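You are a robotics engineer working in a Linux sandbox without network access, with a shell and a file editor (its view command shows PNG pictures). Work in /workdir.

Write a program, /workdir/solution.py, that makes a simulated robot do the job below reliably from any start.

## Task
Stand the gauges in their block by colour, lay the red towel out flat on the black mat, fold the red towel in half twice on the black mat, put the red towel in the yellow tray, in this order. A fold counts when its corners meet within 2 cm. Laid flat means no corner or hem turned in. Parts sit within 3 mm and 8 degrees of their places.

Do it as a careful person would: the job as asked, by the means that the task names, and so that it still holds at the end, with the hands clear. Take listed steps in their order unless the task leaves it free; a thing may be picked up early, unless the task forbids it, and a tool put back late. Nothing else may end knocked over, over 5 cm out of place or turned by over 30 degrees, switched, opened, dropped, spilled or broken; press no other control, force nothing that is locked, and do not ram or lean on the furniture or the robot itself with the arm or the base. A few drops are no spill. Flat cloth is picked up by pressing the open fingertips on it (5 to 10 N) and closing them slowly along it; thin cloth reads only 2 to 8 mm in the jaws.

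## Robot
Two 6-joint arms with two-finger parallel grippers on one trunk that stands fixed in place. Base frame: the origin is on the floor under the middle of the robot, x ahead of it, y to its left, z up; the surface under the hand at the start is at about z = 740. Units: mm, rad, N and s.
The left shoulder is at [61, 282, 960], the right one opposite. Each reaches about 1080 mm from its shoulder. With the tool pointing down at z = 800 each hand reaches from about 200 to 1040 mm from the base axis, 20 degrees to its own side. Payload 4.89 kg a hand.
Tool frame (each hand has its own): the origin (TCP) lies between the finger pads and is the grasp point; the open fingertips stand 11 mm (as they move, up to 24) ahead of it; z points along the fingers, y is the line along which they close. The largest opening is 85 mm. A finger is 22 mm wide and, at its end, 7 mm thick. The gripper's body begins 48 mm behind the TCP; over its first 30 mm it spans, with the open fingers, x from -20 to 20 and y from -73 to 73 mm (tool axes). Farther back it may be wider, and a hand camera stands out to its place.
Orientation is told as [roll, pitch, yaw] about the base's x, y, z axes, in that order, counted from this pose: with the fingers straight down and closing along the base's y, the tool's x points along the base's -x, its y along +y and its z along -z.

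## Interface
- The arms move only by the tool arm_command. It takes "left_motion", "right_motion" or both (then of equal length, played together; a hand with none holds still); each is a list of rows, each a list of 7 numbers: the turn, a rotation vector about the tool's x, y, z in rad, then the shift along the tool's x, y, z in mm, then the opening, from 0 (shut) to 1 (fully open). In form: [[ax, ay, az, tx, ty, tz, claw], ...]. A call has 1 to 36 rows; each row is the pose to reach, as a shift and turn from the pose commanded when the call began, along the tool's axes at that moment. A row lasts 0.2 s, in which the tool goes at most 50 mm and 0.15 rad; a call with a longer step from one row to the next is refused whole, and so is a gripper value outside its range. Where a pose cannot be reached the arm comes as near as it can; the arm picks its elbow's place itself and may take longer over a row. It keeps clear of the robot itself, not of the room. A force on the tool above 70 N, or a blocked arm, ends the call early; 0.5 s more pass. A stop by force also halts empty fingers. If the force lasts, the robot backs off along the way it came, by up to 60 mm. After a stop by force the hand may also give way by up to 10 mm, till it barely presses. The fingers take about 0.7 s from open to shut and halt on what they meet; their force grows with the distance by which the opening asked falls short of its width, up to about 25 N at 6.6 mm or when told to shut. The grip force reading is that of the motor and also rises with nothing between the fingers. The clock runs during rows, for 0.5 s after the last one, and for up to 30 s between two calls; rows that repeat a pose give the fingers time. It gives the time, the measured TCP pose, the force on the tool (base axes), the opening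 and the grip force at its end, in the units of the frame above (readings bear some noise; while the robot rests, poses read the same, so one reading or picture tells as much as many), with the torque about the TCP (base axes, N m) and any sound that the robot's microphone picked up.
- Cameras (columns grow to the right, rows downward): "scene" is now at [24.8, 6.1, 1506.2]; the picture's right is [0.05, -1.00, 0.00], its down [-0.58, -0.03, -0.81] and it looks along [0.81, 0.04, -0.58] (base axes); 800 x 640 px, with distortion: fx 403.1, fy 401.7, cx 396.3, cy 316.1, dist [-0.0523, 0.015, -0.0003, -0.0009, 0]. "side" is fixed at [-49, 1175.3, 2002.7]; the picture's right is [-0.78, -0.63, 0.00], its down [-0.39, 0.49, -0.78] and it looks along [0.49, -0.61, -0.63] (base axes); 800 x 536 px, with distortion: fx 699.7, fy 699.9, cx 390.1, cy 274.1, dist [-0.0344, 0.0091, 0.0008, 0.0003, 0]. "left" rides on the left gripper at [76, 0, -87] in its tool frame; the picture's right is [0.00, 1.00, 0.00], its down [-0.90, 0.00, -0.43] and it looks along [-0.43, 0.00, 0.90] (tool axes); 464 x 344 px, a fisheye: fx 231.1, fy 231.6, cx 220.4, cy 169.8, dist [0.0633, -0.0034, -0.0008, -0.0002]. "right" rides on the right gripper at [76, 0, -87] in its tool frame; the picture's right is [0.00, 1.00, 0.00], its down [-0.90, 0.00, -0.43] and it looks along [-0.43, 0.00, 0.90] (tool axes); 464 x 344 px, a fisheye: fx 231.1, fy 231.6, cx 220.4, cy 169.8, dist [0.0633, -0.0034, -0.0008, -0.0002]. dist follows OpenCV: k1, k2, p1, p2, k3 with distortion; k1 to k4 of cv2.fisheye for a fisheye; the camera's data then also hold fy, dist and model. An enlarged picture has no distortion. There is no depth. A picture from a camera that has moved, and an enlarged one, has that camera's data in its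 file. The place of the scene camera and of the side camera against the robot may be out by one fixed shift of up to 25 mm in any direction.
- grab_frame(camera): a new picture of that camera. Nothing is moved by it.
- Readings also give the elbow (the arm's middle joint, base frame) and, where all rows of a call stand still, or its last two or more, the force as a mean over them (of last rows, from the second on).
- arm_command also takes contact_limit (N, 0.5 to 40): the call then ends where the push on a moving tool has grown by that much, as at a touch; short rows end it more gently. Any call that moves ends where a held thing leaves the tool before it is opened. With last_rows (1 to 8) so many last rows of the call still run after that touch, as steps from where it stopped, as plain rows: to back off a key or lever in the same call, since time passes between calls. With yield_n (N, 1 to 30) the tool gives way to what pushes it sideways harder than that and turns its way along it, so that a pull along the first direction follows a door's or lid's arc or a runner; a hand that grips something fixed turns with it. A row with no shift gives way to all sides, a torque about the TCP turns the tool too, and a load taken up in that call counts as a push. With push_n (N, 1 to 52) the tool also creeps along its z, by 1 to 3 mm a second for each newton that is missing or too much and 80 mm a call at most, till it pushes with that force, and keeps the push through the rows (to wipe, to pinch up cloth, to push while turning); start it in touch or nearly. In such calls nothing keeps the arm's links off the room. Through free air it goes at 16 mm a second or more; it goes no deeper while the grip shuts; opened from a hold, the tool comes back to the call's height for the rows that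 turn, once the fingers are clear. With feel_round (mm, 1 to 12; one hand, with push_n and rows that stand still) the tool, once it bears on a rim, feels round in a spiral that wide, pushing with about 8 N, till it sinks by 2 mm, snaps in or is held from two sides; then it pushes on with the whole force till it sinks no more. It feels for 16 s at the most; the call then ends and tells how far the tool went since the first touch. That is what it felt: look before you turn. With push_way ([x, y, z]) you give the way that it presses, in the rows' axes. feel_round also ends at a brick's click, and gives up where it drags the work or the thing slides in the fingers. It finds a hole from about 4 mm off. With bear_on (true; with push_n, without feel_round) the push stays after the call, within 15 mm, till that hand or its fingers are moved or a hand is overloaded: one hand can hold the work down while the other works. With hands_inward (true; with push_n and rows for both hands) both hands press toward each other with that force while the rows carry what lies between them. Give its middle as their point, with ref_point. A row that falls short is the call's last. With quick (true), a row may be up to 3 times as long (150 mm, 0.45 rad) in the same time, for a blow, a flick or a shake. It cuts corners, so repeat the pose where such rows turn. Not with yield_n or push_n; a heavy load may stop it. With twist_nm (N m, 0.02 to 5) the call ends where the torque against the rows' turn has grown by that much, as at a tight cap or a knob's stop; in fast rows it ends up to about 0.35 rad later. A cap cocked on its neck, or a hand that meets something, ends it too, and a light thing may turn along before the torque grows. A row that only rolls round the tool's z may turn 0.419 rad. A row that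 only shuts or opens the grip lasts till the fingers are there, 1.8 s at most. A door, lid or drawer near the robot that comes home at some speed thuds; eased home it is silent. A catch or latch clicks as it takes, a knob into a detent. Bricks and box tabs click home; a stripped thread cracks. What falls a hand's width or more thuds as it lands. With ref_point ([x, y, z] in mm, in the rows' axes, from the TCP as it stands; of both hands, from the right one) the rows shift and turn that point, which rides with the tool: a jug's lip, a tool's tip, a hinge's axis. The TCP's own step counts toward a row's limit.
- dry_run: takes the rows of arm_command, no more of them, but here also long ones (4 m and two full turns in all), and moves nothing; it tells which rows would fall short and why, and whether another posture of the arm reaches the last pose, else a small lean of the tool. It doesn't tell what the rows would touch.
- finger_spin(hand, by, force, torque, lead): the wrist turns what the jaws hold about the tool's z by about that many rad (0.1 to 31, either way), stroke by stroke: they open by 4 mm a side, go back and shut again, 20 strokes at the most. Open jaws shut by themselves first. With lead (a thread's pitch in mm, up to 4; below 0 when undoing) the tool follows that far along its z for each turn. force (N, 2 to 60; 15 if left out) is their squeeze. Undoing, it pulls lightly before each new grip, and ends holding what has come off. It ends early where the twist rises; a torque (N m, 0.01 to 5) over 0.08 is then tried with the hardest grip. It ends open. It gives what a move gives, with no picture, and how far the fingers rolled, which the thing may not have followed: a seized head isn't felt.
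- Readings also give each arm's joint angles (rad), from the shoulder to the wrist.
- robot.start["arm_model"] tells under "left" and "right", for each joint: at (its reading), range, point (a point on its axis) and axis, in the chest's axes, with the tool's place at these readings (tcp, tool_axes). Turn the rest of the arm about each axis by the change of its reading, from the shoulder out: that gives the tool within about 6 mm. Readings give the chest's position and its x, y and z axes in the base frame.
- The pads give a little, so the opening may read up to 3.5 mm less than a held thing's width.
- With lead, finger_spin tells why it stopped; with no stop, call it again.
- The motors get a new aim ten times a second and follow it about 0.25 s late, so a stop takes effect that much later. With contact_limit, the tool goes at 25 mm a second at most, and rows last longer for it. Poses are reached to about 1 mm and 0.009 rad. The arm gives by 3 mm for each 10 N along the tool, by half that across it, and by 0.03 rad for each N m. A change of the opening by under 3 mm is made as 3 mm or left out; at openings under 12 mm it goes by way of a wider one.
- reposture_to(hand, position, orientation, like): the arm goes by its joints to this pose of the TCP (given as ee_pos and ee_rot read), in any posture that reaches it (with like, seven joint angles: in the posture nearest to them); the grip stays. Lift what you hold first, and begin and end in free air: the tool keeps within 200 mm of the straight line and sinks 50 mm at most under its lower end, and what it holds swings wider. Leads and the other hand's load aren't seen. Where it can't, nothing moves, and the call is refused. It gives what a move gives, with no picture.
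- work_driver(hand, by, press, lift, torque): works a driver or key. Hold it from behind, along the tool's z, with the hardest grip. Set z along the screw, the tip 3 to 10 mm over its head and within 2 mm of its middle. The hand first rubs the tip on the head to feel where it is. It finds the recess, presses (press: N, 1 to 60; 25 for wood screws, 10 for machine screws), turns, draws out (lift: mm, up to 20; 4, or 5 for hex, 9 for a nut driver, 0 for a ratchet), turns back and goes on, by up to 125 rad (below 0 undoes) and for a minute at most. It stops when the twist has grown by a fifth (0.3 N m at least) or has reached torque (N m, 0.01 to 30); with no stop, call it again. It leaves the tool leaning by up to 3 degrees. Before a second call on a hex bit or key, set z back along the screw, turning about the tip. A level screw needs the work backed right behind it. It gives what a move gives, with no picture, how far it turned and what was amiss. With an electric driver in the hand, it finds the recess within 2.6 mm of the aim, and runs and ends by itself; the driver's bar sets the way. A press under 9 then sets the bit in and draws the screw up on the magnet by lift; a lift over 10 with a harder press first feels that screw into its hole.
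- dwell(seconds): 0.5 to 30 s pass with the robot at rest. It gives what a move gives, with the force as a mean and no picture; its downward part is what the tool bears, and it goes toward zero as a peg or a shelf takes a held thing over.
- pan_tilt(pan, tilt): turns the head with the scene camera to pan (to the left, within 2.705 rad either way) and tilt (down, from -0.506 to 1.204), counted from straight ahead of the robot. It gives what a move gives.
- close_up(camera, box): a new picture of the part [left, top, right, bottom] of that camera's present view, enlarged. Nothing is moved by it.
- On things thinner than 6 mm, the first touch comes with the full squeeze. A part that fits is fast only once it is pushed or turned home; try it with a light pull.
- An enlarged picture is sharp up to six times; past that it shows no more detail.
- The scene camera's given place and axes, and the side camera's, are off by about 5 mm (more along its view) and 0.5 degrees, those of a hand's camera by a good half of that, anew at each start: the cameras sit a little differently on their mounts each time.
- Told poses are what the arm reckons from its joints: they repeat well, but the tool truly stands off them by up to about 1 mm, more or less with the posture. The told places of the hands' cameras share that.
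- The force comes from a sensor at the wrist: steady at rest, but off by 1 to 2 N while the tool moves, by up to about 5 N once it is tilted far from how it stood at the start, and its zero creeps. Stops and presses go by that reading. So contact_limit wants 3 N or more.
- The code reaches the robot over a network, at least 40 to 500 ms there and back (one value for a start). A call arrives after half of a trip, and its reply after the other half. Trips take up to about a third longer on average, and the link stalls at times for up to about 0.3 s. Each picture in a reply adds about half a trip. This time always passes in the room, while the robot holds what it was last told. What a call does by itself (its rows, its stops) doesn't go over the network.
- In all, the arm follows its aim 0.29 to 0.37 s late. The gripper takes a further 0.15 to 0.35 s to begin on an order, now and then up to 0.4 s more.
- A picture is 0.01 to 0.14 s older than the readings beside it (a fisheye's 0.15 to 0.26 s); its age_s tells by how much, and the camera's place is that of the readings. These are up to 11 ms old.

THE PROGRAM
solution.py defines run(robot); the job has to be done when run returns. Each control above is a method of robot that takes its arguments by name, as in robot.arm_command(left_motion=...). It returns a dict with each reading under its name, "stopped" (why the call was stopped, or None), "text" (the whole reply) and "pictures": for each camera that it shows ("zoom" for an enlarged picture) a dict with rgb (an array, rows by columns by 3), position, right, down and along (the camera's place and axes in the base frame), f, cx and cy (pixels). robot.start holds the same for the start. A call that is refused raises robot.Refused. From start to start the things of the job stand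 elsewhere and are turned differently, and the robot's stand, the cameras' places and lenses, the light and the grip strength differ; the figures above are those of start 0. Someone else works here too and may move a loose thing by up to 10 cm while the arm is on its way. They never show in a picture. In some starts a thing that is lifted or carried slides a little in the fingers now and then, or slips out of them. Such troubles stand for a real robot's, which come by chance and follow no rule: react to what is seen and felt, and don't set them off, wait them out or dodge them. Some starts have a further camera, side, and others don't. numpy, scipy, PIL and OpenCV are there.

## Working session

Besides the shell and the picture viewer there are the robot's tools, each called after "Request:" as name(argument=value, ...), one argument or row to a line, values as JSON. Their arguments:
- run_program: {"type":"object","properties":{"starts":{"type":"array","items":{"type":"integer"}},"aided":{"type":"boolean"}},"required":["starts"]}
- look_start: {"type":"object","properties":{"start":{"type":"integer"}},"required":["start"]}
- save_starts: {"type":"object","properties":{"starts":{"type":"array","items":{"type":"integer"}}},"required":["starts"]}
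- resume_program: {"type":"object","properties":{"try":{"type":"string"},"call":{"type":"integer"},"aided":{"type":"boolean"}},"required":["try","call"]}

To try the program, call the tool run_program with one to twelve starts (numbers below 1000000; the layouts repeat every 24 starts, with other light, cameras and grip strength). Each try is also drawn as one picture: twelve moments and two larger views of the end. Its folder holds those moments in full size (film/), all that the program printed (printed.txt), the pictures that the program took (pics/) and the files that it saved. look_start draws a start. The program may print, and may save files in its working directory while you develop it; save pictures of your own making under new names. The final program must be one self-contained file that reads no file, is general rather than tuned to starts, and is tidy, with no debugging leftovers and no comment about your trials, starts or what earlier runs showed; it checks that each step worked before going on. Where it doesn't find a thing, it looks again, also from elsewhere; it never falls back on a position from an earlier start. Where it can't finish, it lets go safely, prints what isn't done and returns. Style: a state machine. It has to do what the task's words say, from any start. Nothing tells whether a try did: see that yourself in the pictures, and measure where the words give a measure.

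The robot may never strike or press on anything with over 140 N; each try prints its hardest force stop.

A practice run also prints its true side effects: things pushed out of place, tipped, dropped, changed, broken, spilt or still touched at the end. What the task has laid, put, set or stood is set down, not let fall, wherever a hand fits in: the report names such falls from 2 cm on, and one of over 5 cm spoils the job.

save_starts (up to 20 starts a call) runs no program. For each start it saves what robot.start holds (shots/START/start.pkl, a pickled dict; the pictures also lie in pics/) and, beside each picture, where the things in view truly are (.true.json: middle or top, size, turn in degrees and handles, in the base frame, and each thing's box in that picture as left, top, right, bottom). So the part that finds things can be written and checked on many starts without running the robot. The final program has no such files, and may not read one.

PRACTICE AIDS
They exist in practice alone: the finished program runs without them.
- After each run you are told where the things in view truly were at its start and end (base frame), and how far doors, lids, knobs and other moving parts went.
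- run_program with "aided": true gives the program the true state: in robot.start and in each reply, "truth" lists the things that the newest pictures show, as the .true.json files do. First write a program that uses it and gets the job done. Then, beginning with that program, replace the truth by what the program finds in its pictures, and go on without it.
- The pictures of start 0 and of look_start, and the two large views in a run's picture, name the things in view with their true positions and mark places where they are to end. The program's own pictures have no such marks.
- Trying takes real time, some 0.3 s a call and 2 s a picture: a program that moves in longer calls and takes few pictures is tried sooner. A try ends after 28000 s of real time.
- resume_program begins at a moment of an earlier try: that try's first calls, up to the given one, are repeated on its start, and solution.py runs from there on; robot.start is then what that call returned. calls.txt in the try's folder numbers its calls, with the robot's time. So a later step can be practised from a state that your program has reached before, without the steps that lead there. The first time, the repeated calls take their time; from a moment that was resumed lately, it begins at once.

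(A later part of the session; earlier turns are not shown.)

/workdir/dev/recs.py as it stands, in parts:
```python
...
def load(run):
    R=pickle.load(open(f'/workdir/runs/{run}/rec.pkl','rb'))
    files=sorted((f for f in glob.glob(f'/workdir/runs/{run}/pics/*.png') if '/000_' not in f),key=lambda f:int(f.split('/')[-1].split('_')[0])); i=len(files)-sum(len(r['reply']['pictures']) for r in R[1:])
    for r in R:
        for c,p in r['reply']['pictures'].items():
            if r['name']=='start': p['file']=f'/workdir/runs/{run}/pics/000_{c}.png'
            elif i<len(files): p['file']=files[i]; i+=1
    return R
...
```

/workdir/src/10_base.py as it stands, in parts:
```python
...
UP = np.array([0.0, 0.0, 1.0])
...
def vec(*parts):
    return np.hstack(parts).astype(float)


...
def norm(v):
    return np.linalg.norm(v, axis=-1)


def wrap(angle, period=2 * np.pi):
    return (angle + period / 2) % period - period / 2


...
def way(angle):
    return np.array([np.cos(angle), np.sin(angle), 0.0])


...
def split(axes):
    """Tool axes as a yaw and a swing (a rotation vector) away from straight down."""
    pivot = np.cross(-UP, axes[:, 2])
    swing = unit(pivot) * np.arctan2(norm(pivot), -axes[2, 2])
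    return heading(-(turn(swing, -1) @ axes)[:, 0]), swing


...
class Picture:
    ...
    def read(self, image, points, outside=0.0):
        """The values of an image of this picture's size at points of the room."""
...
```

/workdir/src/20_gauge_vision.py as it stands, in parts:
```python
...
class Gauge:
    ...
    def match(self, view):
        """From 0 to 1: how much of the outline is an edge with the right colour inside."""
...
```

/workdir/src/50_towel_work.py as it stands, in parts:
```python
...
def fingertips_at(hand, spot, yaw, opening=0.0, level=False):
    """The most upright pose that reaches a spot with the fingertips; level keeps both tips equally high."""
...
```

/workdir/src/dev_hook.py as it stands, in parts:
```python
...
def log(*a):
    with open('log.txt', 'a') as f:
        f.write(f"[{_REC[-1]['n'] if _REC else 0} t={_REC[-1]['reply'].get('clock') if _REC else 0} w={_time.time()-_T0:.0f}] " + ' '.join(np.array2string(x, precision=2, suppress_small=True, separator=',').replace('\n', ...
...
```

View /workdir/dev/v.png

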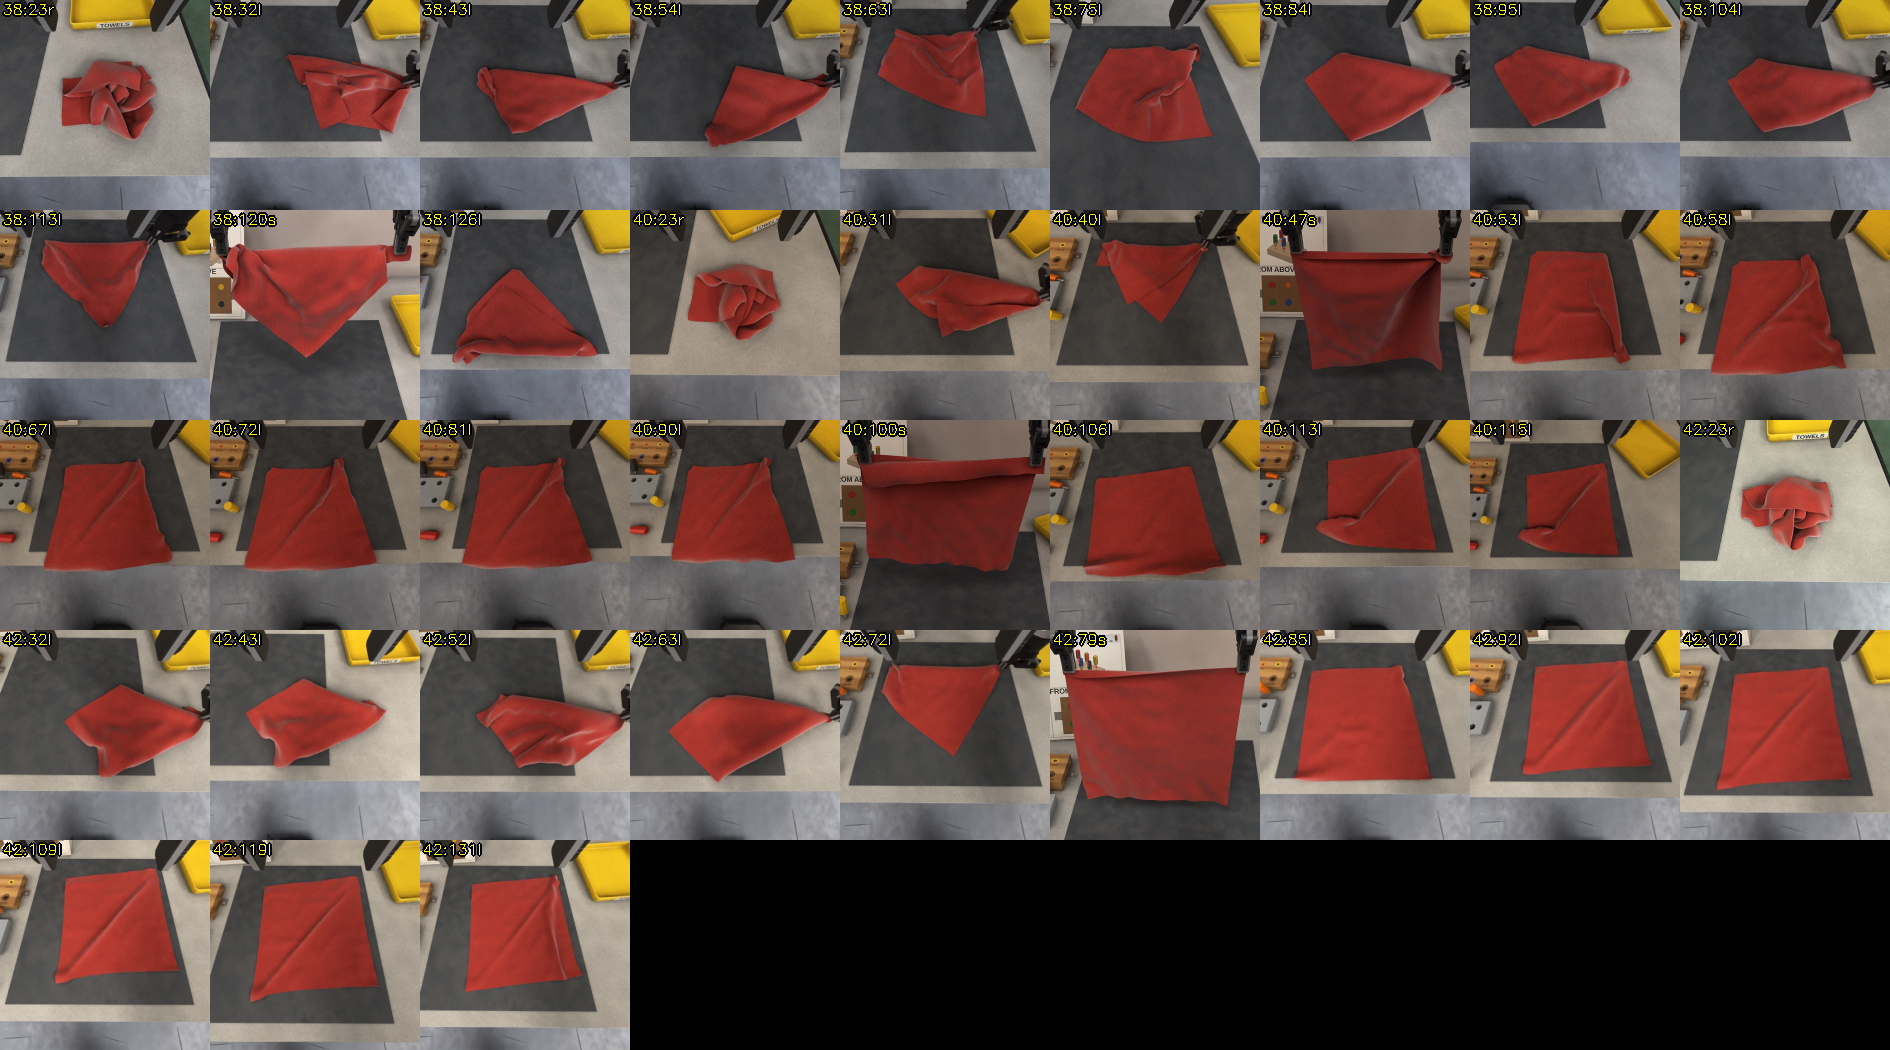

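```bash
cd /workdir; cat > dev/q1.py <<'E'
import re,sys,glob,numpy as np
for f in sorted(glob.glob(f'/workdir/runs/{sys.argv[1]}_start*/log.txt')):
    last=None
    for l in open(f):
        m=re.match(r'\[(\d+) .*?\] outline \w+ (\S+) (\w+) \| (\[\[.*\]\]) (\S+)',l)
        if m: last=m
        q=re.match(r'\[(\d+) .*?\] quad (\[\[.*?\]\]) len (\[.*?\]) gap (\[.*?\]) bulge (\S+)',l)
        if q and last and float(last[2])>float(sys.argv[2]):
            t=np.array(eval(last[4])); c=np.array(eval(q[2])); o=[np.linalg.norm(t[:,:2]-p,axis=1).argmin() for p in c]; t=t[o]
            d=np.linalg.norm(t[:,:2]-c,axis=1).round().astype(int)
            dg=[int(np.linalg.norm(c[0]-c[2])),int(np.linalg.norm(c[1]-c[3]))]
            print(f.split('start')[1][:-8],q[1],last[2],last[5],'len',re.sub(r'[. ]','',q[3]),'dg',dg,'gap',re.sub(r'[. ]','',q[4]),'b',q[5],'| off',d,'z',t[:,2]-743)
E
python3 dev/q1.py 030 0.945
cat > dev/r1.py <<'E'
exec(''.join(open(f'/workdir/src/{f}').read() for f in ('10_base.py','40_towel_vision.py','50_towel_work.py')))
import json,glob
seen=set()
for s in range(24):
    t=json.load(open(glob.glob(f'/workdir/shots/{s}/pics/*scene*.true.json')[0])); t=t['things'] if isinstance(t,dict) else t
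    tr=[x for x in t if x['name']=='towel tray'][0]; c=vec(tr['top'][:2],742); a=wrap(np.radians(tr['yaw']),np.pi/2); out=[]
    for tw in (np.pi/2,-np.pi/2):
        r=[]
        for along,up in ((-145,60),(-90,63),(-30,43),(25,26),(62,18)):
            try: r.append(round(float(norm(split(fingertips_at('right',c+way(a)*along+UP*up,a+tw)[1])[1])),2))
            except Retry: r.append(None)
        out.append(r)
    print(s,c[:2],round(np.degrees(a)),out)
E
python3 dev/r1.py
```

```text
24 86 0.96 0.95 len [308,333,331,330] dg [453, 468] gap [3,8,4,6] b 23.28 | off [10  8  6  8] z [11  0  6  0]
24 86 0.96 0.95 len [308,333,331,330] dg [453, 468] gap [3,8,4,6] b 23.28 | off [10  8  6  8] z [11  0  6  0]
24 109 0.98 0.99 len [330,324,323,319] dg [468, 446] gap [6,1,3,0] b 4.31 | off [13  4  7  1] z [11 -2  4  0]
24 109 0.98 0.99 len [330,324,323,319] dg [468, 446] gap [6,1,3,0] b 4.31 | off [13  4  7  1] z [11 -2  4  0]
24 115 0.99 1.0 len [326,327,326,330] dg [462, 463] gap [3,0,3,1] b 6.56 | off [9 1 4 2] z [11  0  5  0]
25 138 1.00 0.99 len [330,327,329,323] dg [457, 467] gap [3,1,8,11] b 6.99 | off [ 4  2  8 24] z [ 0  4  0 13]
25 138 1.00 0.99 len [330,327,329,323] dg [457, 467] gap [3,1,8,11] b 6.99 | off [ 4  2  8 24] z [ 0  4  0 13]
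25 147 0.97 0.97 len [328,327,319,319] dg [465, 447] gap [5,0,1,8] b 4.95 | off [ 5  3  4 21] z [ 0  4 -2 12]
25 147 0.97 0.97 len [328,327,319,319] dg [465, 447] gap [5,0,1,8] b 4.95 | off [ 5  3  4 21] z [ 0  4 -2 12]
26 65 0.95 0.95 len [324,306,330,321] dg [460, 445] gap [2,3,6,2] b 9.62 | off [11 11  9  4] z [10 -1 -2  0]
26 65 0.95 0.95 len [324,306,330,321] dg [460, 445] gap [2,3,6,2] b 9.62 | off [11 11  9  4] z [10 -1 -2  0]
26 74 0.96 0.96 len [327,315,318,325] dg [442, 466] gap [1,4,2,3] b 5.45 | off [9 2 5 4] z [10  0  0  0]
26 74 0.96 0.96 len [327,315,318,325] dg [442, 466] gap [1,4,2,3] b 5.45 | off [9 2 5 4] z [10  0  0  0]
26 90 0.99 0.98 len [323,334,327,327] dg [459, 467] gap [1,3,2,1] b 6.90 | off [6 2 3 3] z [6 0 0 0]
26 190 0.95 0.94 len [304,333,328,330] dg [442, 470] gap [2,7,10,2] b 17.88 | off [ 4  6 17  5] z [ 0  0 22  7]
26 190 0.95 0.94 len [304,333,328,330] dg [442, 470] gap [2,7,10,2] b 17.88 | off [ 4  6 17  5] z [ 0  0 22  7]
27 84 0.97 0.98 len [326,324,323,320] dg [458, 455] gap [5,8,8,1] b 9.68 | off [4 8 7 3] z [ 0  1 -2  5]
27 84 0.97 0.98 len [326,324,323,320] dg [458, 455] gap [5,8,8,1] b 9.68 | off [4 8 7 3] z [ 0  1 -2  5]
27 90 1.00 1.0 len [324,331,330,329] dg [464, 464] gap [2,4,3,1] b 5.67 | off [2 5 3 1] z [0 0 0 4]
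27 90 1.00 1.0 len [324,331,330,329] dg [464, 464] gap [2,4,3,1] b 5.67 | off [2 5 3 1] z [0 0 0 4]
27 96 1.00 1.0 len [324,331,329,330] dg [466, 463] gap [2,4,3,2] b 5.95 | off [3 5 3 1] z [0 0 0 7]
28 122 0.98 0.96 len [329,322,326,318] dg [463, 453] gap [1,3,8,2] b 5.82 | off [12  7 11  4] z [ 0 11  8  6]
28 122 0.98 0.96 len [329,322,326,318] dg [463, 453] gap [1,3,8,2] b 5.82 | off [12  7 11  4] z [ 0 11  8  6]
28 127 0.98 0.95 len [329,322,327,318] dg [464, 451] gap [3,3,8,0] b 4.67 | off [19  5 12  4] z [ 0 11  8  4]
28 127 0.98 0.95 len [329,322,327,318] dg [464, 451] gap [3,3,8,0] b 4.67 | off [19  5 12  4] z [ 0 11  8  4]
28 136 0.95 0.94 len [330,316,323,312] dg [462, 441] gap [1,1,1,1] b 6.10 | off [15  3  3  4] z [ 0 11  7  2]
28 136 0.95 0.94 len [330,316,323,312] dg [462, 441] gap [1,1,1,1] b 6.10 | off [15  3  3  4] z [ 0 11  7  2]
28 143 0.95 0.93 len [331,315,320,312] dg [461, 441] gap [7,2,2,4] b 7.04 | off [23  3  2  7] z [ 0 10  7  2]
28 143 0.95 0.93 len [331,315,320,312] dg [461, 441] gap [7,2,2,4] b 7.04 | off [23  3  2  7] z [ 0 10  7  2]
28 149 0.97 0.97 len [330,331,319,326] dg [471, 451] gap [11,1,0,0] b 14.92 | off [11  4  4  4] z [0 2 8 2]
28 149 0.97 0.97 len [330,331,319,326] dg [471, 451] gap [11,1,0,0] b 14.92 | off [11  4  4  4] z [0 2 8 2]
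28 159 0.95 0.93 len [314,312,328,322] dg [468, 432] gap [1,2,4,2] b 4.01 | off [3 4 6 2] z [0 2 8 4]
28 159 0.95 0.93 len [314,312,328,322] dg [468, 432] gap [1,2,4,2] b 4.01 | off [3 4 6 2] z [0 2 8 4]
28 165 0.98 0.98 len [322,326,324,324] dg [467, 447] gap [2,1,2,0] b 4.41 | off [3 2 4 4] z [0 5 7 3]
28 165 0.98 0.98 len [322,326,324,324] dg [467, 447] gap [2,1,2,0] b 4.41 | off [3 2 4 4] z [0 5 7 3]
28 171 0.98 0.97 len [322,326,328,326] dg [453, 468] gap [2,3,2,1] b 9.34 | off [5 4 4 2] z [0 2 8 4]
28 171 0.98 0.97 len [322,326,328,326] dg [453, 468] gap [2,3,2,1] b 9.34 | off [5 4 4 2] z [0 2 8 4]
28 176 0.97 0.97 len [317,324,328,318] dg [442, 467] gap [0,1,1,2] b 3.51 | off [1 1 3 3] z [0 4 7 5]
28 176 0.97 0.97 len [317,324,328,318] dg [442, 467] gap [0,1,1,2] b 3.51 | off [1 1 3 3] z [0 4 7 5]
35 65 0.97 0.96 len [329,321,325,318] dg [455, 459] gap [5,5,4,3] b 4.43 | off [7 4 4 9] z [ 0 -2 -2  6]
35 65 0.97 0.96 len [329,321,325,318] dg [455, 459] gap [5,5,4,3] b 4.43 | off [7 4 4 9] z [ 0 -2 -2  6]
35 71 1.01 1.0 len [332,331,330,323] dg [469, 459] gap [4,4,5,2] b 4.15 | off [5 4 5 6] z [0 0 0 4]
35 71 1.01 1.0 len [332,331,330,323] dg [469, 459] gap [4,4,5,2] b 4.15 | off [5 4 5 6] z [0 0 0 4]
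35 77 1.01 1.0 len [332,330,330,325] dg [469, 462] gap [3,4,5,3] b 3.70 | off [4 4 5 6] z [0 0 0 4]
37 102 1.01 1.0 len [332,331,328,322] dg [471, 456] gap [3,2,6,4] b 3.57 | off [7 2 9 5] z [7 0 6 0]
37 102 1.01 1.0 len [332,331,328,322] dg [471, 456] gap [3,2,6,4] b 3.57 | off [7 2 9 5] z [7 0 6 0]
37 108 0.97 0.96 len [327,319,319,326] dg [445, 466] gap [1,3,3,4] b 2.89 | off [6 2 5 5] z [7 0 6 0]
42 85 0.98 0.97 len [321,318,330,332] dg [467, 451] gap [6,5,2,4] b 8.43 | off [ 7  5  3 12] z [ 0 -2 11  0]
42 85 0.98 0.97 len [321,318,330,332] dg [467, 451] gap [6,5,2,4] b 8.43 | off [ 7  5  3 12] z [ 0 -2 11  0]
42 92 0.96 0.96 len [326,318,317,325] dg [443, 465] gap [4,1,1,4] b 4.51 | off [5 2 1 5] z [ 0  0 11  0]
42 92 0.96 0.96 len [326,318,317,325] dg [443, 465] gap [4,1,1,4] b 4.51 | off [5 2 1 5] z [ 0  0 11  0]
42 102 0.95 0.95 len [326,315,316,323] dg [440, 464] gap [2,4,2,3] b 4.65 | off [4 4 1 3] z [ 0  0 11  0]
42 102 0.95 0.95 len [326,315,316,323] dg [440, 464] gap [2,4,2,3] b 4.65 | off [4 4 1 3] z [ 0  0 11  0]
0 [ 999. -385.] 0 [[0.0, 0.0, 0.0, 0.2, 0.36], [0.0, 0.0, 0.0, 0.2, 0.36]]
1 [1087. -376.] 2 [[0.0, 0.12, 0.36, 0.64, None], [0.0, 0.12, 0.36, 0.64, None]]
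2 [1053. -366.] 20 [[0.0, 0.04, 0.24, 0.44, 0.64], [0.0, 0.04, 0.24, 0.44, 0.64]]
3 [1079. -261.] 31 [[0.0, 0.16, 0.4, 0.64, None], [0.0, 0.16, 0.4, 0.64, None]]
4 [1073. -411.] 8 [[0.0, 0.08, 0.28, 0.56, 0.84], [0.0, 0.08, 0.28, 0.56, 0.84]]
5 [1055. -417.] -8 [[0.0, 0.0, 0.24, 0.44, 0.68], [0.0, 0.0, 0.24, 0.44, 0.68]]
6 [1080. -365.] 6 [[0.0, 0.12, 0.32, 0.6, None], [0.0, 0.12, 0.32, 0.6, None]]
7 [1066. -339.] 5 [[0.0, 0.04, 0.28, 0.52, 0.8], [0.0, 0.04, 0.28, 0.52, 0.8]]
8 [1060. -366.] -15 [[0.0, 0.04, 0.24, 0.48, 0.72], [0.0, 0.04, 0.24, 0.48, 0.72]]
9 [1017. -335.] -3 [[0.0, 0.0, 0.08, 0.32, 0.48], [0.0, 0.0, 0.08, 0.32, 0.48]]
10 [1054. -338.] 4 [[0.0, 0.0, 0.24, 0.48, 0.68], [0.0, 0.0, 0.24, 0.48, 0.68]]
11 [1011. -275.] 3 [[0.0, 0.0, 0.08, 0.32, 0.48], [0.0, 0.0, 0.08, 0.32, 0.48]]
12 [1034. -405.] 4 [[0.0, 0.0, 0.16, 0.36, 0.56], [0.0, 0.0, 0.16, 0.36, 0.56]]
13 [1049. -409.] 7 [[0.0, 0.0, 0.2, 0.44, 0.64], [0.0, 0.0, 0.2, 0.44, 0.64]]
14 [1039. -463.] 4 [[0.0, 0.0, 0.16, 0.4, 0.56], [0.0, 0.0, 0.16, 0.4, 0.56]]
15 [1032. -359.] -3 [[0.0, 0.0, 0.16, 0.36, 0.56], [0.0, 0.0, 0.16, 0.36, 0.56]]
16 [1047. -350.] 29 [[0.0, 0.04, 0.2, 0.44, 0.6], [0.0, 0.04, 0.2, 0.44, 0.6]]
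17 [1082. -358.] 17 [[0.0, 0.12, 0.36, 0.6, None], [0.0, 0.12, 0.36, 0.6, None]]
18 [1047. -329.] 5 [[0.0, 0.0, 0.2, 0.44, 0.64], [0.0, 0.0, 0.2, 0.44, 0.64]]
19 [1018. -332.] 3 [[0.0, 0.0, 0.08, 0.32, 0.48], [0.0, 0.0, 0.08, 0.32, 0.48]]
20 [1047. -327.] 8 [[0.0, 0.0, 0.2, 0.44, 0.64], [0.0, 0.0, 0.2, 0.44, 0.64]]
21 [1015. -412.] -11 [[0.0, 0.0, 0.08, 0.28, 0.44], [0.0, 0.0, 0.08, 0.28, 0.44]]
22 [1048. -356.] 21 [[0.0, 0.0, 0.2, 0.44, 0.64], [0.0, 0.0, 0.2, 0.44, 0.64]]
23 [1059. -356.] -12 [[0.0, 0.04, 0.24, 0.48, 0.72], [0.0, 0.04, 0.24, 0.48, 0.72]]
```

```bash
cd /workdir; cat src/30_gauge_work.py
```

```text
# ---------------------------------------------------------------- working with the gauges

class Grasp:
    """A way to take a gauge: the tool's pose and opening, and how the gauge then sits in the tool."""

    def __init__(self, gauge, place, axes, opening, endwise=False):
        self.place, self.axes, self.opening, self.endwise = place, axes, opening, endwise
        self.colour = gauge.colour
        self.centre = axes.T @ (gauge.centre - place)
        self.axis = axes.T @ gauge.axis
        self.exit = unit(UP - axes[:, 2]) if gauge.tilt > 0.1 else UP

    def upright_at(self, tip, yaw):
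        """The tool's pose that holds the gauge upright with the end of its pin at tip."""
        axes = tool(yaw, np.arctan2(-self.axis[0], -self.axis[2]))
        return tip + UP * TIP - axes @ self.centre, axes


class GaugeWork:
    """Brings the six gauges into the block with the left hand."""

    hand = "left"

    def __init__(self, rig):
        self.rig = rig
        self.block, self.stand = new_block(), None
        self.gauges = {}
        self.attempts = dict.fromkeys(COLOURS, 0)

    @property
    def plates(self):
        return [self.block] + [self.stand] * (self.stand is not None)

    def hole(self, colour):
        return self.block.holes()[COLOURS.index(colour)]

    def seated(self, colour):
        gauge = self.gauges.get(colour)
        if gauge is None or gauge.tilt > 0.14:
            return False
        off = gauge.centre - UP * HANDLE_HALF - self.hole(colour)
        return norm(off[:2]) < 4 and abs(off[2]) < 3

    # -- looking

    def view(self, target, half, distance, yaw=0.0, slant=0.0):
        """A close picture of a box around the target; the camera slants as the arm's reach needs."""
        for slant in slant + np.arange(8) * 0.1:
            place, axes = viewpoint(target, distance, yaw, slant)
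            if spare_reach(self.hand, place, axes) > 8:
                break
        self.rig.travel(self.hand, place, axes, FULL_OPEN, height=min(890.0, max(place[2], 860.0)), settle=2)
        return self.rig.zoom(self.hand, box_around(target, half))

    def overview(self, shift=0.0):
        middle = vec(self.block.top[0] - 135, self.block.top[1] + 20, TABLE + 15)
        views = []
        for side in (-1, 1):
            place, axes = viewpoint(middle + (shift, side * 85, 0), 390, 0.0, 0.12)
            self.rig.travel(self.hand, place, axes, FULL_OPEN, settle=2)
            views.append(self.rig.zoom(self.hand, box_around(middle, np.array([190, 190, 0]))))
        return views, middle[:2] - (215, 220), middle[:2] + (215, 220)

    def find_block(self, scene):
        """Find the block from the head, then measure it and the hand camera from close by."""
        rig, block = self.rig, self.block
        if block.search([scene], (620, -100), (1000, 700), np.arange(-6, 6) * np.pi / 12) < 0.25:
            raise Retry("the gauge block is not in sight")
        views, low, high = self.overview()
        rig.balance(self.hand, views[0], low, high)
        rig.balance(self.hand, views[1], low, high)
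        block.search(views[:1], block.top[:2] - 60, block.top[:2] + 60, np.arange(-18, 18) * np.pi / 36)
        rim = np.array([way(a) for a in np.arange(12) * np.pi / 6])

        def ring_match(yaw):
            block.yaw = yaw
            return sum(views[0].read(views[0].likeness(c), hole + rim * (radius - 1.5)).mean()
                       for c, hole, radius in zip(COLOURS, block.holes(), block.radii))
        block.yaw = max((block.yaw, wrap(block.yaw + np.pi)), key=ring_match)
        close = [self.view(block.top, np.array([48, 72, 0]), 220, yaw, slant)
                 for yaw, slant in ((1.2, 0.3), (0, 0.75), (0, 0.2), (-1.2, 0.3))]
        rig.seat[self.hand], spread = calibrate(views + close, block)
        log('block', block.top, block.yaw * 1000, 'seat', rig.seat[self.hand] * [1, 1, 1, 57, 57, 57], spread)

    def survey(self):
        """Find the stand and the gauges that are not seated; what is missing is looked for from other places."""
        self.gauges = {c: gauge for c, gauge in self.gauges.items() if self.seated(c)}
        for shift in (0.0, 70.0, -90.0):
            views, low, high = self.overview(shift)
            self.find_stand(views, low + 60, high - 60)
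            wide = 90 * (shift != 0)
            for colour in COLOURS:
                if colour not in self.gauges:
                    gauge = find_gauge(colour, views, low - wide, high + wide, self.plates)
                    if gauge:
                        self.gauges[colour] = gauge
                    log('survey', colour, *describe(self.rig, gauge))
            if len(self.gauges) == len(COLOURS):
                break

    def check_block(self):
        """Look at the block from two sides; tells whether every gauge is seen to stand in its hole."""
        views = [self.view(self.block.top + UP * 20, np.array([42, 66, 20]), 250, yaw, 0.35) for yaw in (-0.8, 0.8)]
        for colour in COLOURS:
            self.gauges[colour] = Gauge(colour, self.hole(colour) + UP * HANDLE_HALF, UP).sharpen(views)
            log('check', colour, *describe(self.rig, self.gauges[colour]))
            if self.gauges[colour].score < 0.35 or not self.seated(colour):
                del self.gauges[colour]
        return len(self.gauges) == len(COLOURS)

    def find_stand(self, views, low, high):
        stand = new_stand()
        fit = stand.search(views, low, high, np.arange(-18, 18) * np.pi / 36)
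        self.stand = stand if fit > 0.35 else None
        seen = refine_stand(views, stand) if self.stand else None
        log('stand', fit, stand.top, stand.yaw, seen, truth(None, 'drip stand'))

    def locate(self, colour, views, near):
        gauge = find_gauge(colour, views, near[:2] - 40, near[:2] + 40, self.plates)
        log('locate', colour, *describe(self.rig, gauge))
        if gauge is None:
            raise Retry(f"the {colour} gauge is no longer where it was")
        self.gauges[colour] = gauge
        return gauge

    # -- planning

    def clearance(self, points, ignore=None):
        """How far points stay from the things on the table, and from the card behind the block."""
        low = points[points[:, 2] < TABLE + 110]
        things = self.plates + [g for c, g in self.gauges.items() if c != ignore]
        gaps = [thing.distance(low).min() for thing in things] if len(low) else []
        return min(gaps + [self.block.top[0] + 125 - points[:, 0].max(), 30.0])

    def room(self, place, axes, opening, exit_way, ignore, load=None):
        """The clearance of the hand at a pose and on its way out; below zero if it cannot be there."""
        away = place + exit_way * 60
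        spare = min(spare_reach(self.hand, p, axes) for p in (place, away, vec(away[:2], 890)))
        if spare < 8:
            return spare - 58
        points = hand_points(opening) @ axes.T + place
        if min(points[:, 2].min() - 0.5, arm_posture(self.hand, place, axes)[2][:, 2].min() - 75) < TABLE:
            return -40.0
        if load is not None:
            points = np.vstack([points, load])
        return self.clearance(np.vstack([points + exit_way * d for d in (0, 8, 18, 35)]), ignore)

    def upright_grasps(self, gauge):
        flat = heading(gauge.axes[:, 0])
        for yaw in wrap(flat + np.arange(8) * np.pi / 4):
            for lean in (0.17, 0.0):
                axes = tool(yaw, lean)
                place = gauge.centre - UP * 1.5 - axes[:, 2] * tip_ahead(20)
                place -= way(yaw) * (-10 * np.tan(lean))
                for opening in (40.0, 30.0):
                    yield Grasp(gauge, place, axes, opening), 1.2 * abs(yaw) + 3 * (lean == 0) + (opening < 40)

    def tilted_grasps(self, gauge):
        """Grasps across the handle from which a turn of the hand brings the gauge upright."""
        for side in (1, -1):
            yaw = wrap(heading(gauge.axis * side))
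            for final in np.radians((10, 25, 38, 50, 60, 68)):
                for final in (final, -final):
                    lean = final - side * gauge.tilt
                    if abs(lean) > 0.95 or final * side < -0.2:
                        continue
                    axes = tool(yaw, lean)
                    for along, opening in ((4, 36.0), (9, 36.0), (4, 28.0), (9, 28.0)):
                        place = self.reach_down(gauge.centre + gauge.axis * along, gauge, axes)
                        yield Grasp(gauge, place, axes, opening), (
                            4 * abs(abs(final) - min(0.87, gauge.tilt / 2)) + (opening < 36) + (along > 4))

    def reach_down(self, spot, gauge, axes, width=20.0):
        """The tool's place that has the pads at this spot, as deep as the ground lets the fingertips go."""
        under = [p.top[2] for p in self.plates if p.distance(vec(gauge.centre[:2], TABLE)) < 0]
        place = spot - axes[:, 2] * (tip_ahead(width) - 11)
        lowest = place[2] + axes[2, 2] * tip_ahead(width) - 11 * abs(axes[2, 0])
        return place + UP * max(0.0, (under[0] if under else TABLE) + 2.6 - lowest)

    def shifting_grasps(self, gauge):
        """Grasps from straight above, across or end to end, that serve to lay a gauge down elsewhere."""
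        for quarter in range(4):
            axes = tool(wrap(heading(gauge.axis) + quarter * np.pi / 2))
            if quarter % 2 == 0:
                for along, opening in ((0, 36.0), (0, 27.0), (10, 27.0), (-10, 27.0)):
                    place = self.reach_down(gauge.centre + gauge.axis * along, gauge, axes)
                    yield Grasp(gauge, place, axes, opening), abs(along) / 10 + (opening < 36)
            elif abs(gauge.axis[2]) < 0.2:
                for aside in (0, 3, -3, 6, -6):
                    for opening in (74.0, 68.0):
                        spot = gauge.centre - gauge.axis * PIN_LENGTH / 2 + axes[:, 0] * aside
                        place = self.reach_down(spot, gauge, axes, 58.0)
                        yield Grasp(gauge, place, axes, opening, True), 2 + abs(aside) / 4 + (opening < 74) / 2

    def best_grasp(self, gauge, candidates, usable=lambda grasp: True):
        """The grasp with the most room for the least cost, and its room."""
        rated = []
        for grasp, cost in candidates:
            room = self.room(grasp.place, grasp.axes, grasp.opening, grasp.exit, gauge.colour)
            rated.append((min(room, 7.0) * 1.5 - cost, room, grasp))
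        rated.sort(key=lambda r: -r[0])
        return next(((grasp, room) for _, room, grasp in rated[:12] if usable(grasp)), (None, -50.0))

    def best_yaw(self, grasp, hole):
        """The hand's yaw for standing the held gauge in a hole, and the room that it leaves."""
        handle = hole + UP * (HANDLE_HALF + 1) + Gauge.CORNERS * [1, 1, 0.99]
        best = (-np.inf, 0.0, -50.0)
        for yaw in sorted(np.arange(-7, 8) * np.pi / 8, key=abs):
            if 7.0 - abs(yaw) <= best[0]:
                break
            place, axes = grasp.upright_at(hole - UP * PIN_LENGTH, yaw)
            room = self.room(place, axes, 32.0, UP, grasp.colour, handle + UP * 7)
            best = max(best, (min(room, 7.0) - abs(yaw), yaw, room))
        return best[1:]

    def best_rest(self, grasp):
        """An open hole of the drip stand and a yaw for standing the held gauge there, with the room."""
        options = []
        for i, hole in enumerate(self.stand.holes() if self.stand else []):
            others = [g.distance(hole + UP * 20) for c, g in self.gauges.items() if c != grasp.colour]
            if min(others, default=99) > 20:
                yaw, room = self.best_yaw(grasp, hole)
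                options.append((min(room, 7.0) - abs(yaw) - hole[0] / 100, i, yaw, room))
        return max(options)[1:] if options else (None, 0.0, -50.0)

    def plan(self, gauge):
        """What to do with a gauge next: (kind of move, grasp, room)."""
        if gauge.tilt < 0.1:
            hole = self.hole(gauge.colour)
            grasp, room = self.best_grasp(gauge, self.upright_grasps(gauge),
                                          lambda g: self.best_yaw(g, hole)[1] > 1.5)
            return "seat", grasp, room
        grasp, room = self.best_grasp(gauge, self.tilted_grasps(gauge), lambda g: self.best_rest(g)[2] > 3)
        if room > 2:
            return "raise", grasp, room
        other, other_room = self.best_grasp(gauge, self.shifting_grasps(gauge))
        return ("shift", other, other_room - 3) if other_room > room else ("raise", grasp, room - 3)

    def choose(self):
        """The gauge to handle next: leaning ones, then standing ones, then lying ones, given room."""
        def rank(gauge):
            kind = 0 if 0.1 < gauge.tilt < 1.2 else 1 if gauge.tilt <= 0.1 else 2
            return self.attempts[gauge.colour] // 4, kind, -self.hole(gauge.colour)[0]
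        waiting = sorted((g for c, g in self.gauges.items() if not self.seated(c) and self.attempts[c] < 10),
                         key=rank)
        rooms = []
        for gauge in waiting:
            kind, grasp, room = self.plan(gauge)
            log('choose', gauge.colour, kind, room)
            if room > 2:
                return gauge
            rooms.append(room if grasp else -np.inf)
        return waiting[int(np.argmax(rooms))] if rooms and max(rooms) > -12 else None

    # -- handling

    def holds(self):
        return self.rig.width(self.hand) > 13

    def carry(self, place, axes):
        self.rig.travel(self.hand, place, axes, settle=2)
        if not self.holds():
            raise Retry("the gauge has slipped from the fingers")
        if norm(self.rig.measured(self.hand)[0] - place) > 4:
            self.rig.travel(self.hand, place, axes, settle=2)

    def pick(self, gauge):
        """Measure the gauge from close by and take it; returns the kind of move and the grasp."""
        rig, hand, colour = self.rig, self.hand, gauge.colour
        self.attempts[colour] += 1
        half = np.array([42, 42, 25])
        kind, grasp, _ = self.plan(gauge)
        yaw = np.clip(split(grasp.axes)[0], -1.6, 1.6) if grasp else 0.0
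        views = [self.view(gauge.centre, half, 225, yaw, 0.0)]
        if kind != "seat":
            side = wrap(heading(gauge.axis) + np.pi / 2, np.pi)
            views.append(self.view(gauge.centre, half, 260, side, 0.6))
            gauge = self.locate(colour, views, gauge.centre)
            kind, grasp, _ = self.plan(gauge)
        if grasp is None:
            raise Retry(f"there is no room to take the {colour} gauge")
        rig.travel(hand, grasp.place + grasp.exit * 55, grasp.axes, grasp.opening, settle=3)
        views.append(rig.zoom(hand, box_around(gauge.centre, half * 0.8)))
        before, gauge = gauge, self.locate(colour, views, gauge.centre)
        if norm(gauge.centre - before.centre) > 8 or gauge.match(views[-1]) < 0.25:
            raise Retry(f"the {colour} gauge has moved")
        place = grasp.place + (gauge.centre - before.centre) * [1, 1, kind != "seat" and gauge.tilt < 1.2]
        if kind == "seat":
            place[2] += gauge.centre[2] - before.centre[2]
        axes = grasp.axes
        log('pick', colour, kind, place, np.degrees(split(axes)[0]), np.degrees(norm(split(axes)[1])), grasp.opening)
        rig.trim(hand, place + grasp.exit * (32 if kind == "seat" else 25), axes)
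        if rig.go(hand, place, step=5, contact_limit=5)["stopped"]:
            short = (rig.measured(hand)[0] - place) @ grasp.exit
            log('stopped short', short, rig.force(hand))
            rig.go(hand, rig.aim[hand][0] + grasp.exit * (1.5 if short < 4 else 45), step=15)
            if short >= 4:
                raise Retry(f"the fingers met something on their way to the {colour} gauge")
        rig.move({hand: [(None, None, w) for w in np.linspace(grasp.opening, 54 if grasp.endwise else 15, 6)[1:]]
                  + [(None, None, 0.0)]}, settle=3)
        held = Grasp(gauge, *rig.measured(hand), grasp.opening, grasp.endwise)
        width = rig.width(hand)
        log('gripped', width, rig.now['left_grasp_force'], rig.force(hand), held.centre, held.axis)
        if not (54 < width < 63 if grasp.endwise else 15 < width < 23):
            self.release(grasp.opening, grasp.exit)
            raise Retry(f"the fingers did not close on the {colour} gauge")
        held.centre[1] *= grasp.endwise
        del self.gauges[colour]
        rig.go(hand, rig.aim[hand][0] + grasp.exit * 32, step=12)
        return kind, held

    def release(self, opening, exit_way=UP):
        rig, hand = self.rig, self.hand
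        rig.squeeze(hand, opening, 4)
        rig.go(hand, rig.aim[hand][0] + exit_way * 45, step=15)

    def insert(self, held, hole, yaw, slack):
        """Lower the pin into a hole until the handle bears; feel for the hole if the pin meets the rim."""
        rig, hand = self.rig, self.hand
        rim, axes = held.upright_at(hole, yaw)
        down = (axes.T @ -UP).tolist()

        def depth():
            return rim[2] - rig.measured(hand)[0][2]

        rig.trim(hand, rim + UP * 4, axes)
        stopped = rig.go(hand, rim - UP * 6, step=1.5, contact_limit=4)["stopped"]
        log('enter', depth(), rig.force(hand), stopped and stopped[:40])
        if stopped and depth() < 5 and self.holds():
            reply = rig.move({hand: [HOLD] * 3}, push_n=8, feel_round=4 + slack, push_way=down)
            rig.aim[hand] = rig.measured(hand)
            log('felt', depth(), rig.measured(hand)[0] - rim, rig.force(hand), reply['text'][-300:].replace('\n', '|'))
        for limit in (6, 12):
            if 3 < depth() < PIN_LENGTH - 1.5 and self.holds():
                rig.go(hand, vec(rig.aim[hand][0][:2], rim[2] - PIN_LENGTH - 4), step=3, contact_limit=limit)
                log('down', depth(), rig.force(hand))
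        return depth()

    def seat(self, held):
        rig, hand, colour = self.rig, self.hand, held.colour
        hole = self.hole(colour)
        yaw, _ = self.best_yaw(held, hole)
        self.carry(*held.upright_at(hole + UP * 16, yaw))
        view = rig.zoom(hand, box_around(hole + UP * 22, np.array([28, 28, 30])))
        i = COLOURS.index(colour)
        ring = find_circle(view, view.likeness(colour), hole, self.block.radii[i])
        log('ring', None if ring is None else ring - hole, 'truth', *describe(rig, None, colour))
        if ring is not None:
            hole = ring
        depth = self.insert(held, hole, yaw, 0)
        self.finish(held, hole, depth)

    def finish(self, held, hole, depth):
        """Let go of a gauge that is in its hole; lay down one that is not."""
        if not self.holds():
            raise Retry("the gauge has slipped from the fingers")
        if depth < 9:
            self.rig.go(self.hand, self.rig.aim[self.hand][0] + UP * 25, step=10)
            self.shift(held)
            raise Retry(f"the {held.colour} gauge did not go into its hole")
        self.release(32.0)
        self.gauges[held.colour] = Gauge(held.colour, hole + UP * HANDLE_HALF, UP)
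        log('placed', *describe(self.rig, self.gauges[held.colour]))

    def raise_up(self, held):
        i, yaw, _ = self.best_rest(held)
        if i is None:
            return self.seat(held)
        hole = self.stand.holes()[i]
        self.carry(*held.upright_at(hole + UP * 16, yaw))
        self.finish(held, hole, self.insert(held, hole, yaw, 2))

    def shift(self, held):
        """Lay or stand the held gauge on a free part of the table, as it sits in the fingers."""
        rig, hand = self.rig, self.hand
        spots = level_grid(self.block.top[:2] - (265, 90), self.block.top[:2] + (-225, 130), 15, TABLE + 10)
        ring = np.array([way(a) * r for a in np.arange(8) * np.pi / 4 for r in (20, 45)])
        spot = max(spots.reshape(-1, 3), key=lambda s: self.clearance(s + ring) - norm(s - spots.mean((0, 1))) / 50)
        if held.endwise:
            axes = tool()
        elif abs(held.axis[2]) > 0.8:
            axes = held.upright_at(spot, 0.0)[1]
        else:
            axes = tool(np.pi / 2, np.arctan2(held.axis[2] * np.sign(held.axis[0]), abs(held.axis[0])))
        axis = axes @ held.axis
        centre = vec(spot[:2], TABLE + max(HANDLE_FLAT, TIP * abs(axis[2])))
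        place = centre - axes @ held.centre
        self.carry(place + UP * 14, axes)
        rig.go(hand, place - UP * 8, step=2.5, contact_limit=3.5)
        rig.go(hand, rig.aim[hand][0] + UP * 0.8)
        self.release(76.0 if held.endwise else 36.0)
        self.gauges[held.colour] = Gauge(held.colour, centre, axis)

    def handle(self, gauge):
        kind, held = self.pick(gauge)
        {"seat": self.seat, "raise": self.raise_up, "shift": self.shift}[kind](held)
```

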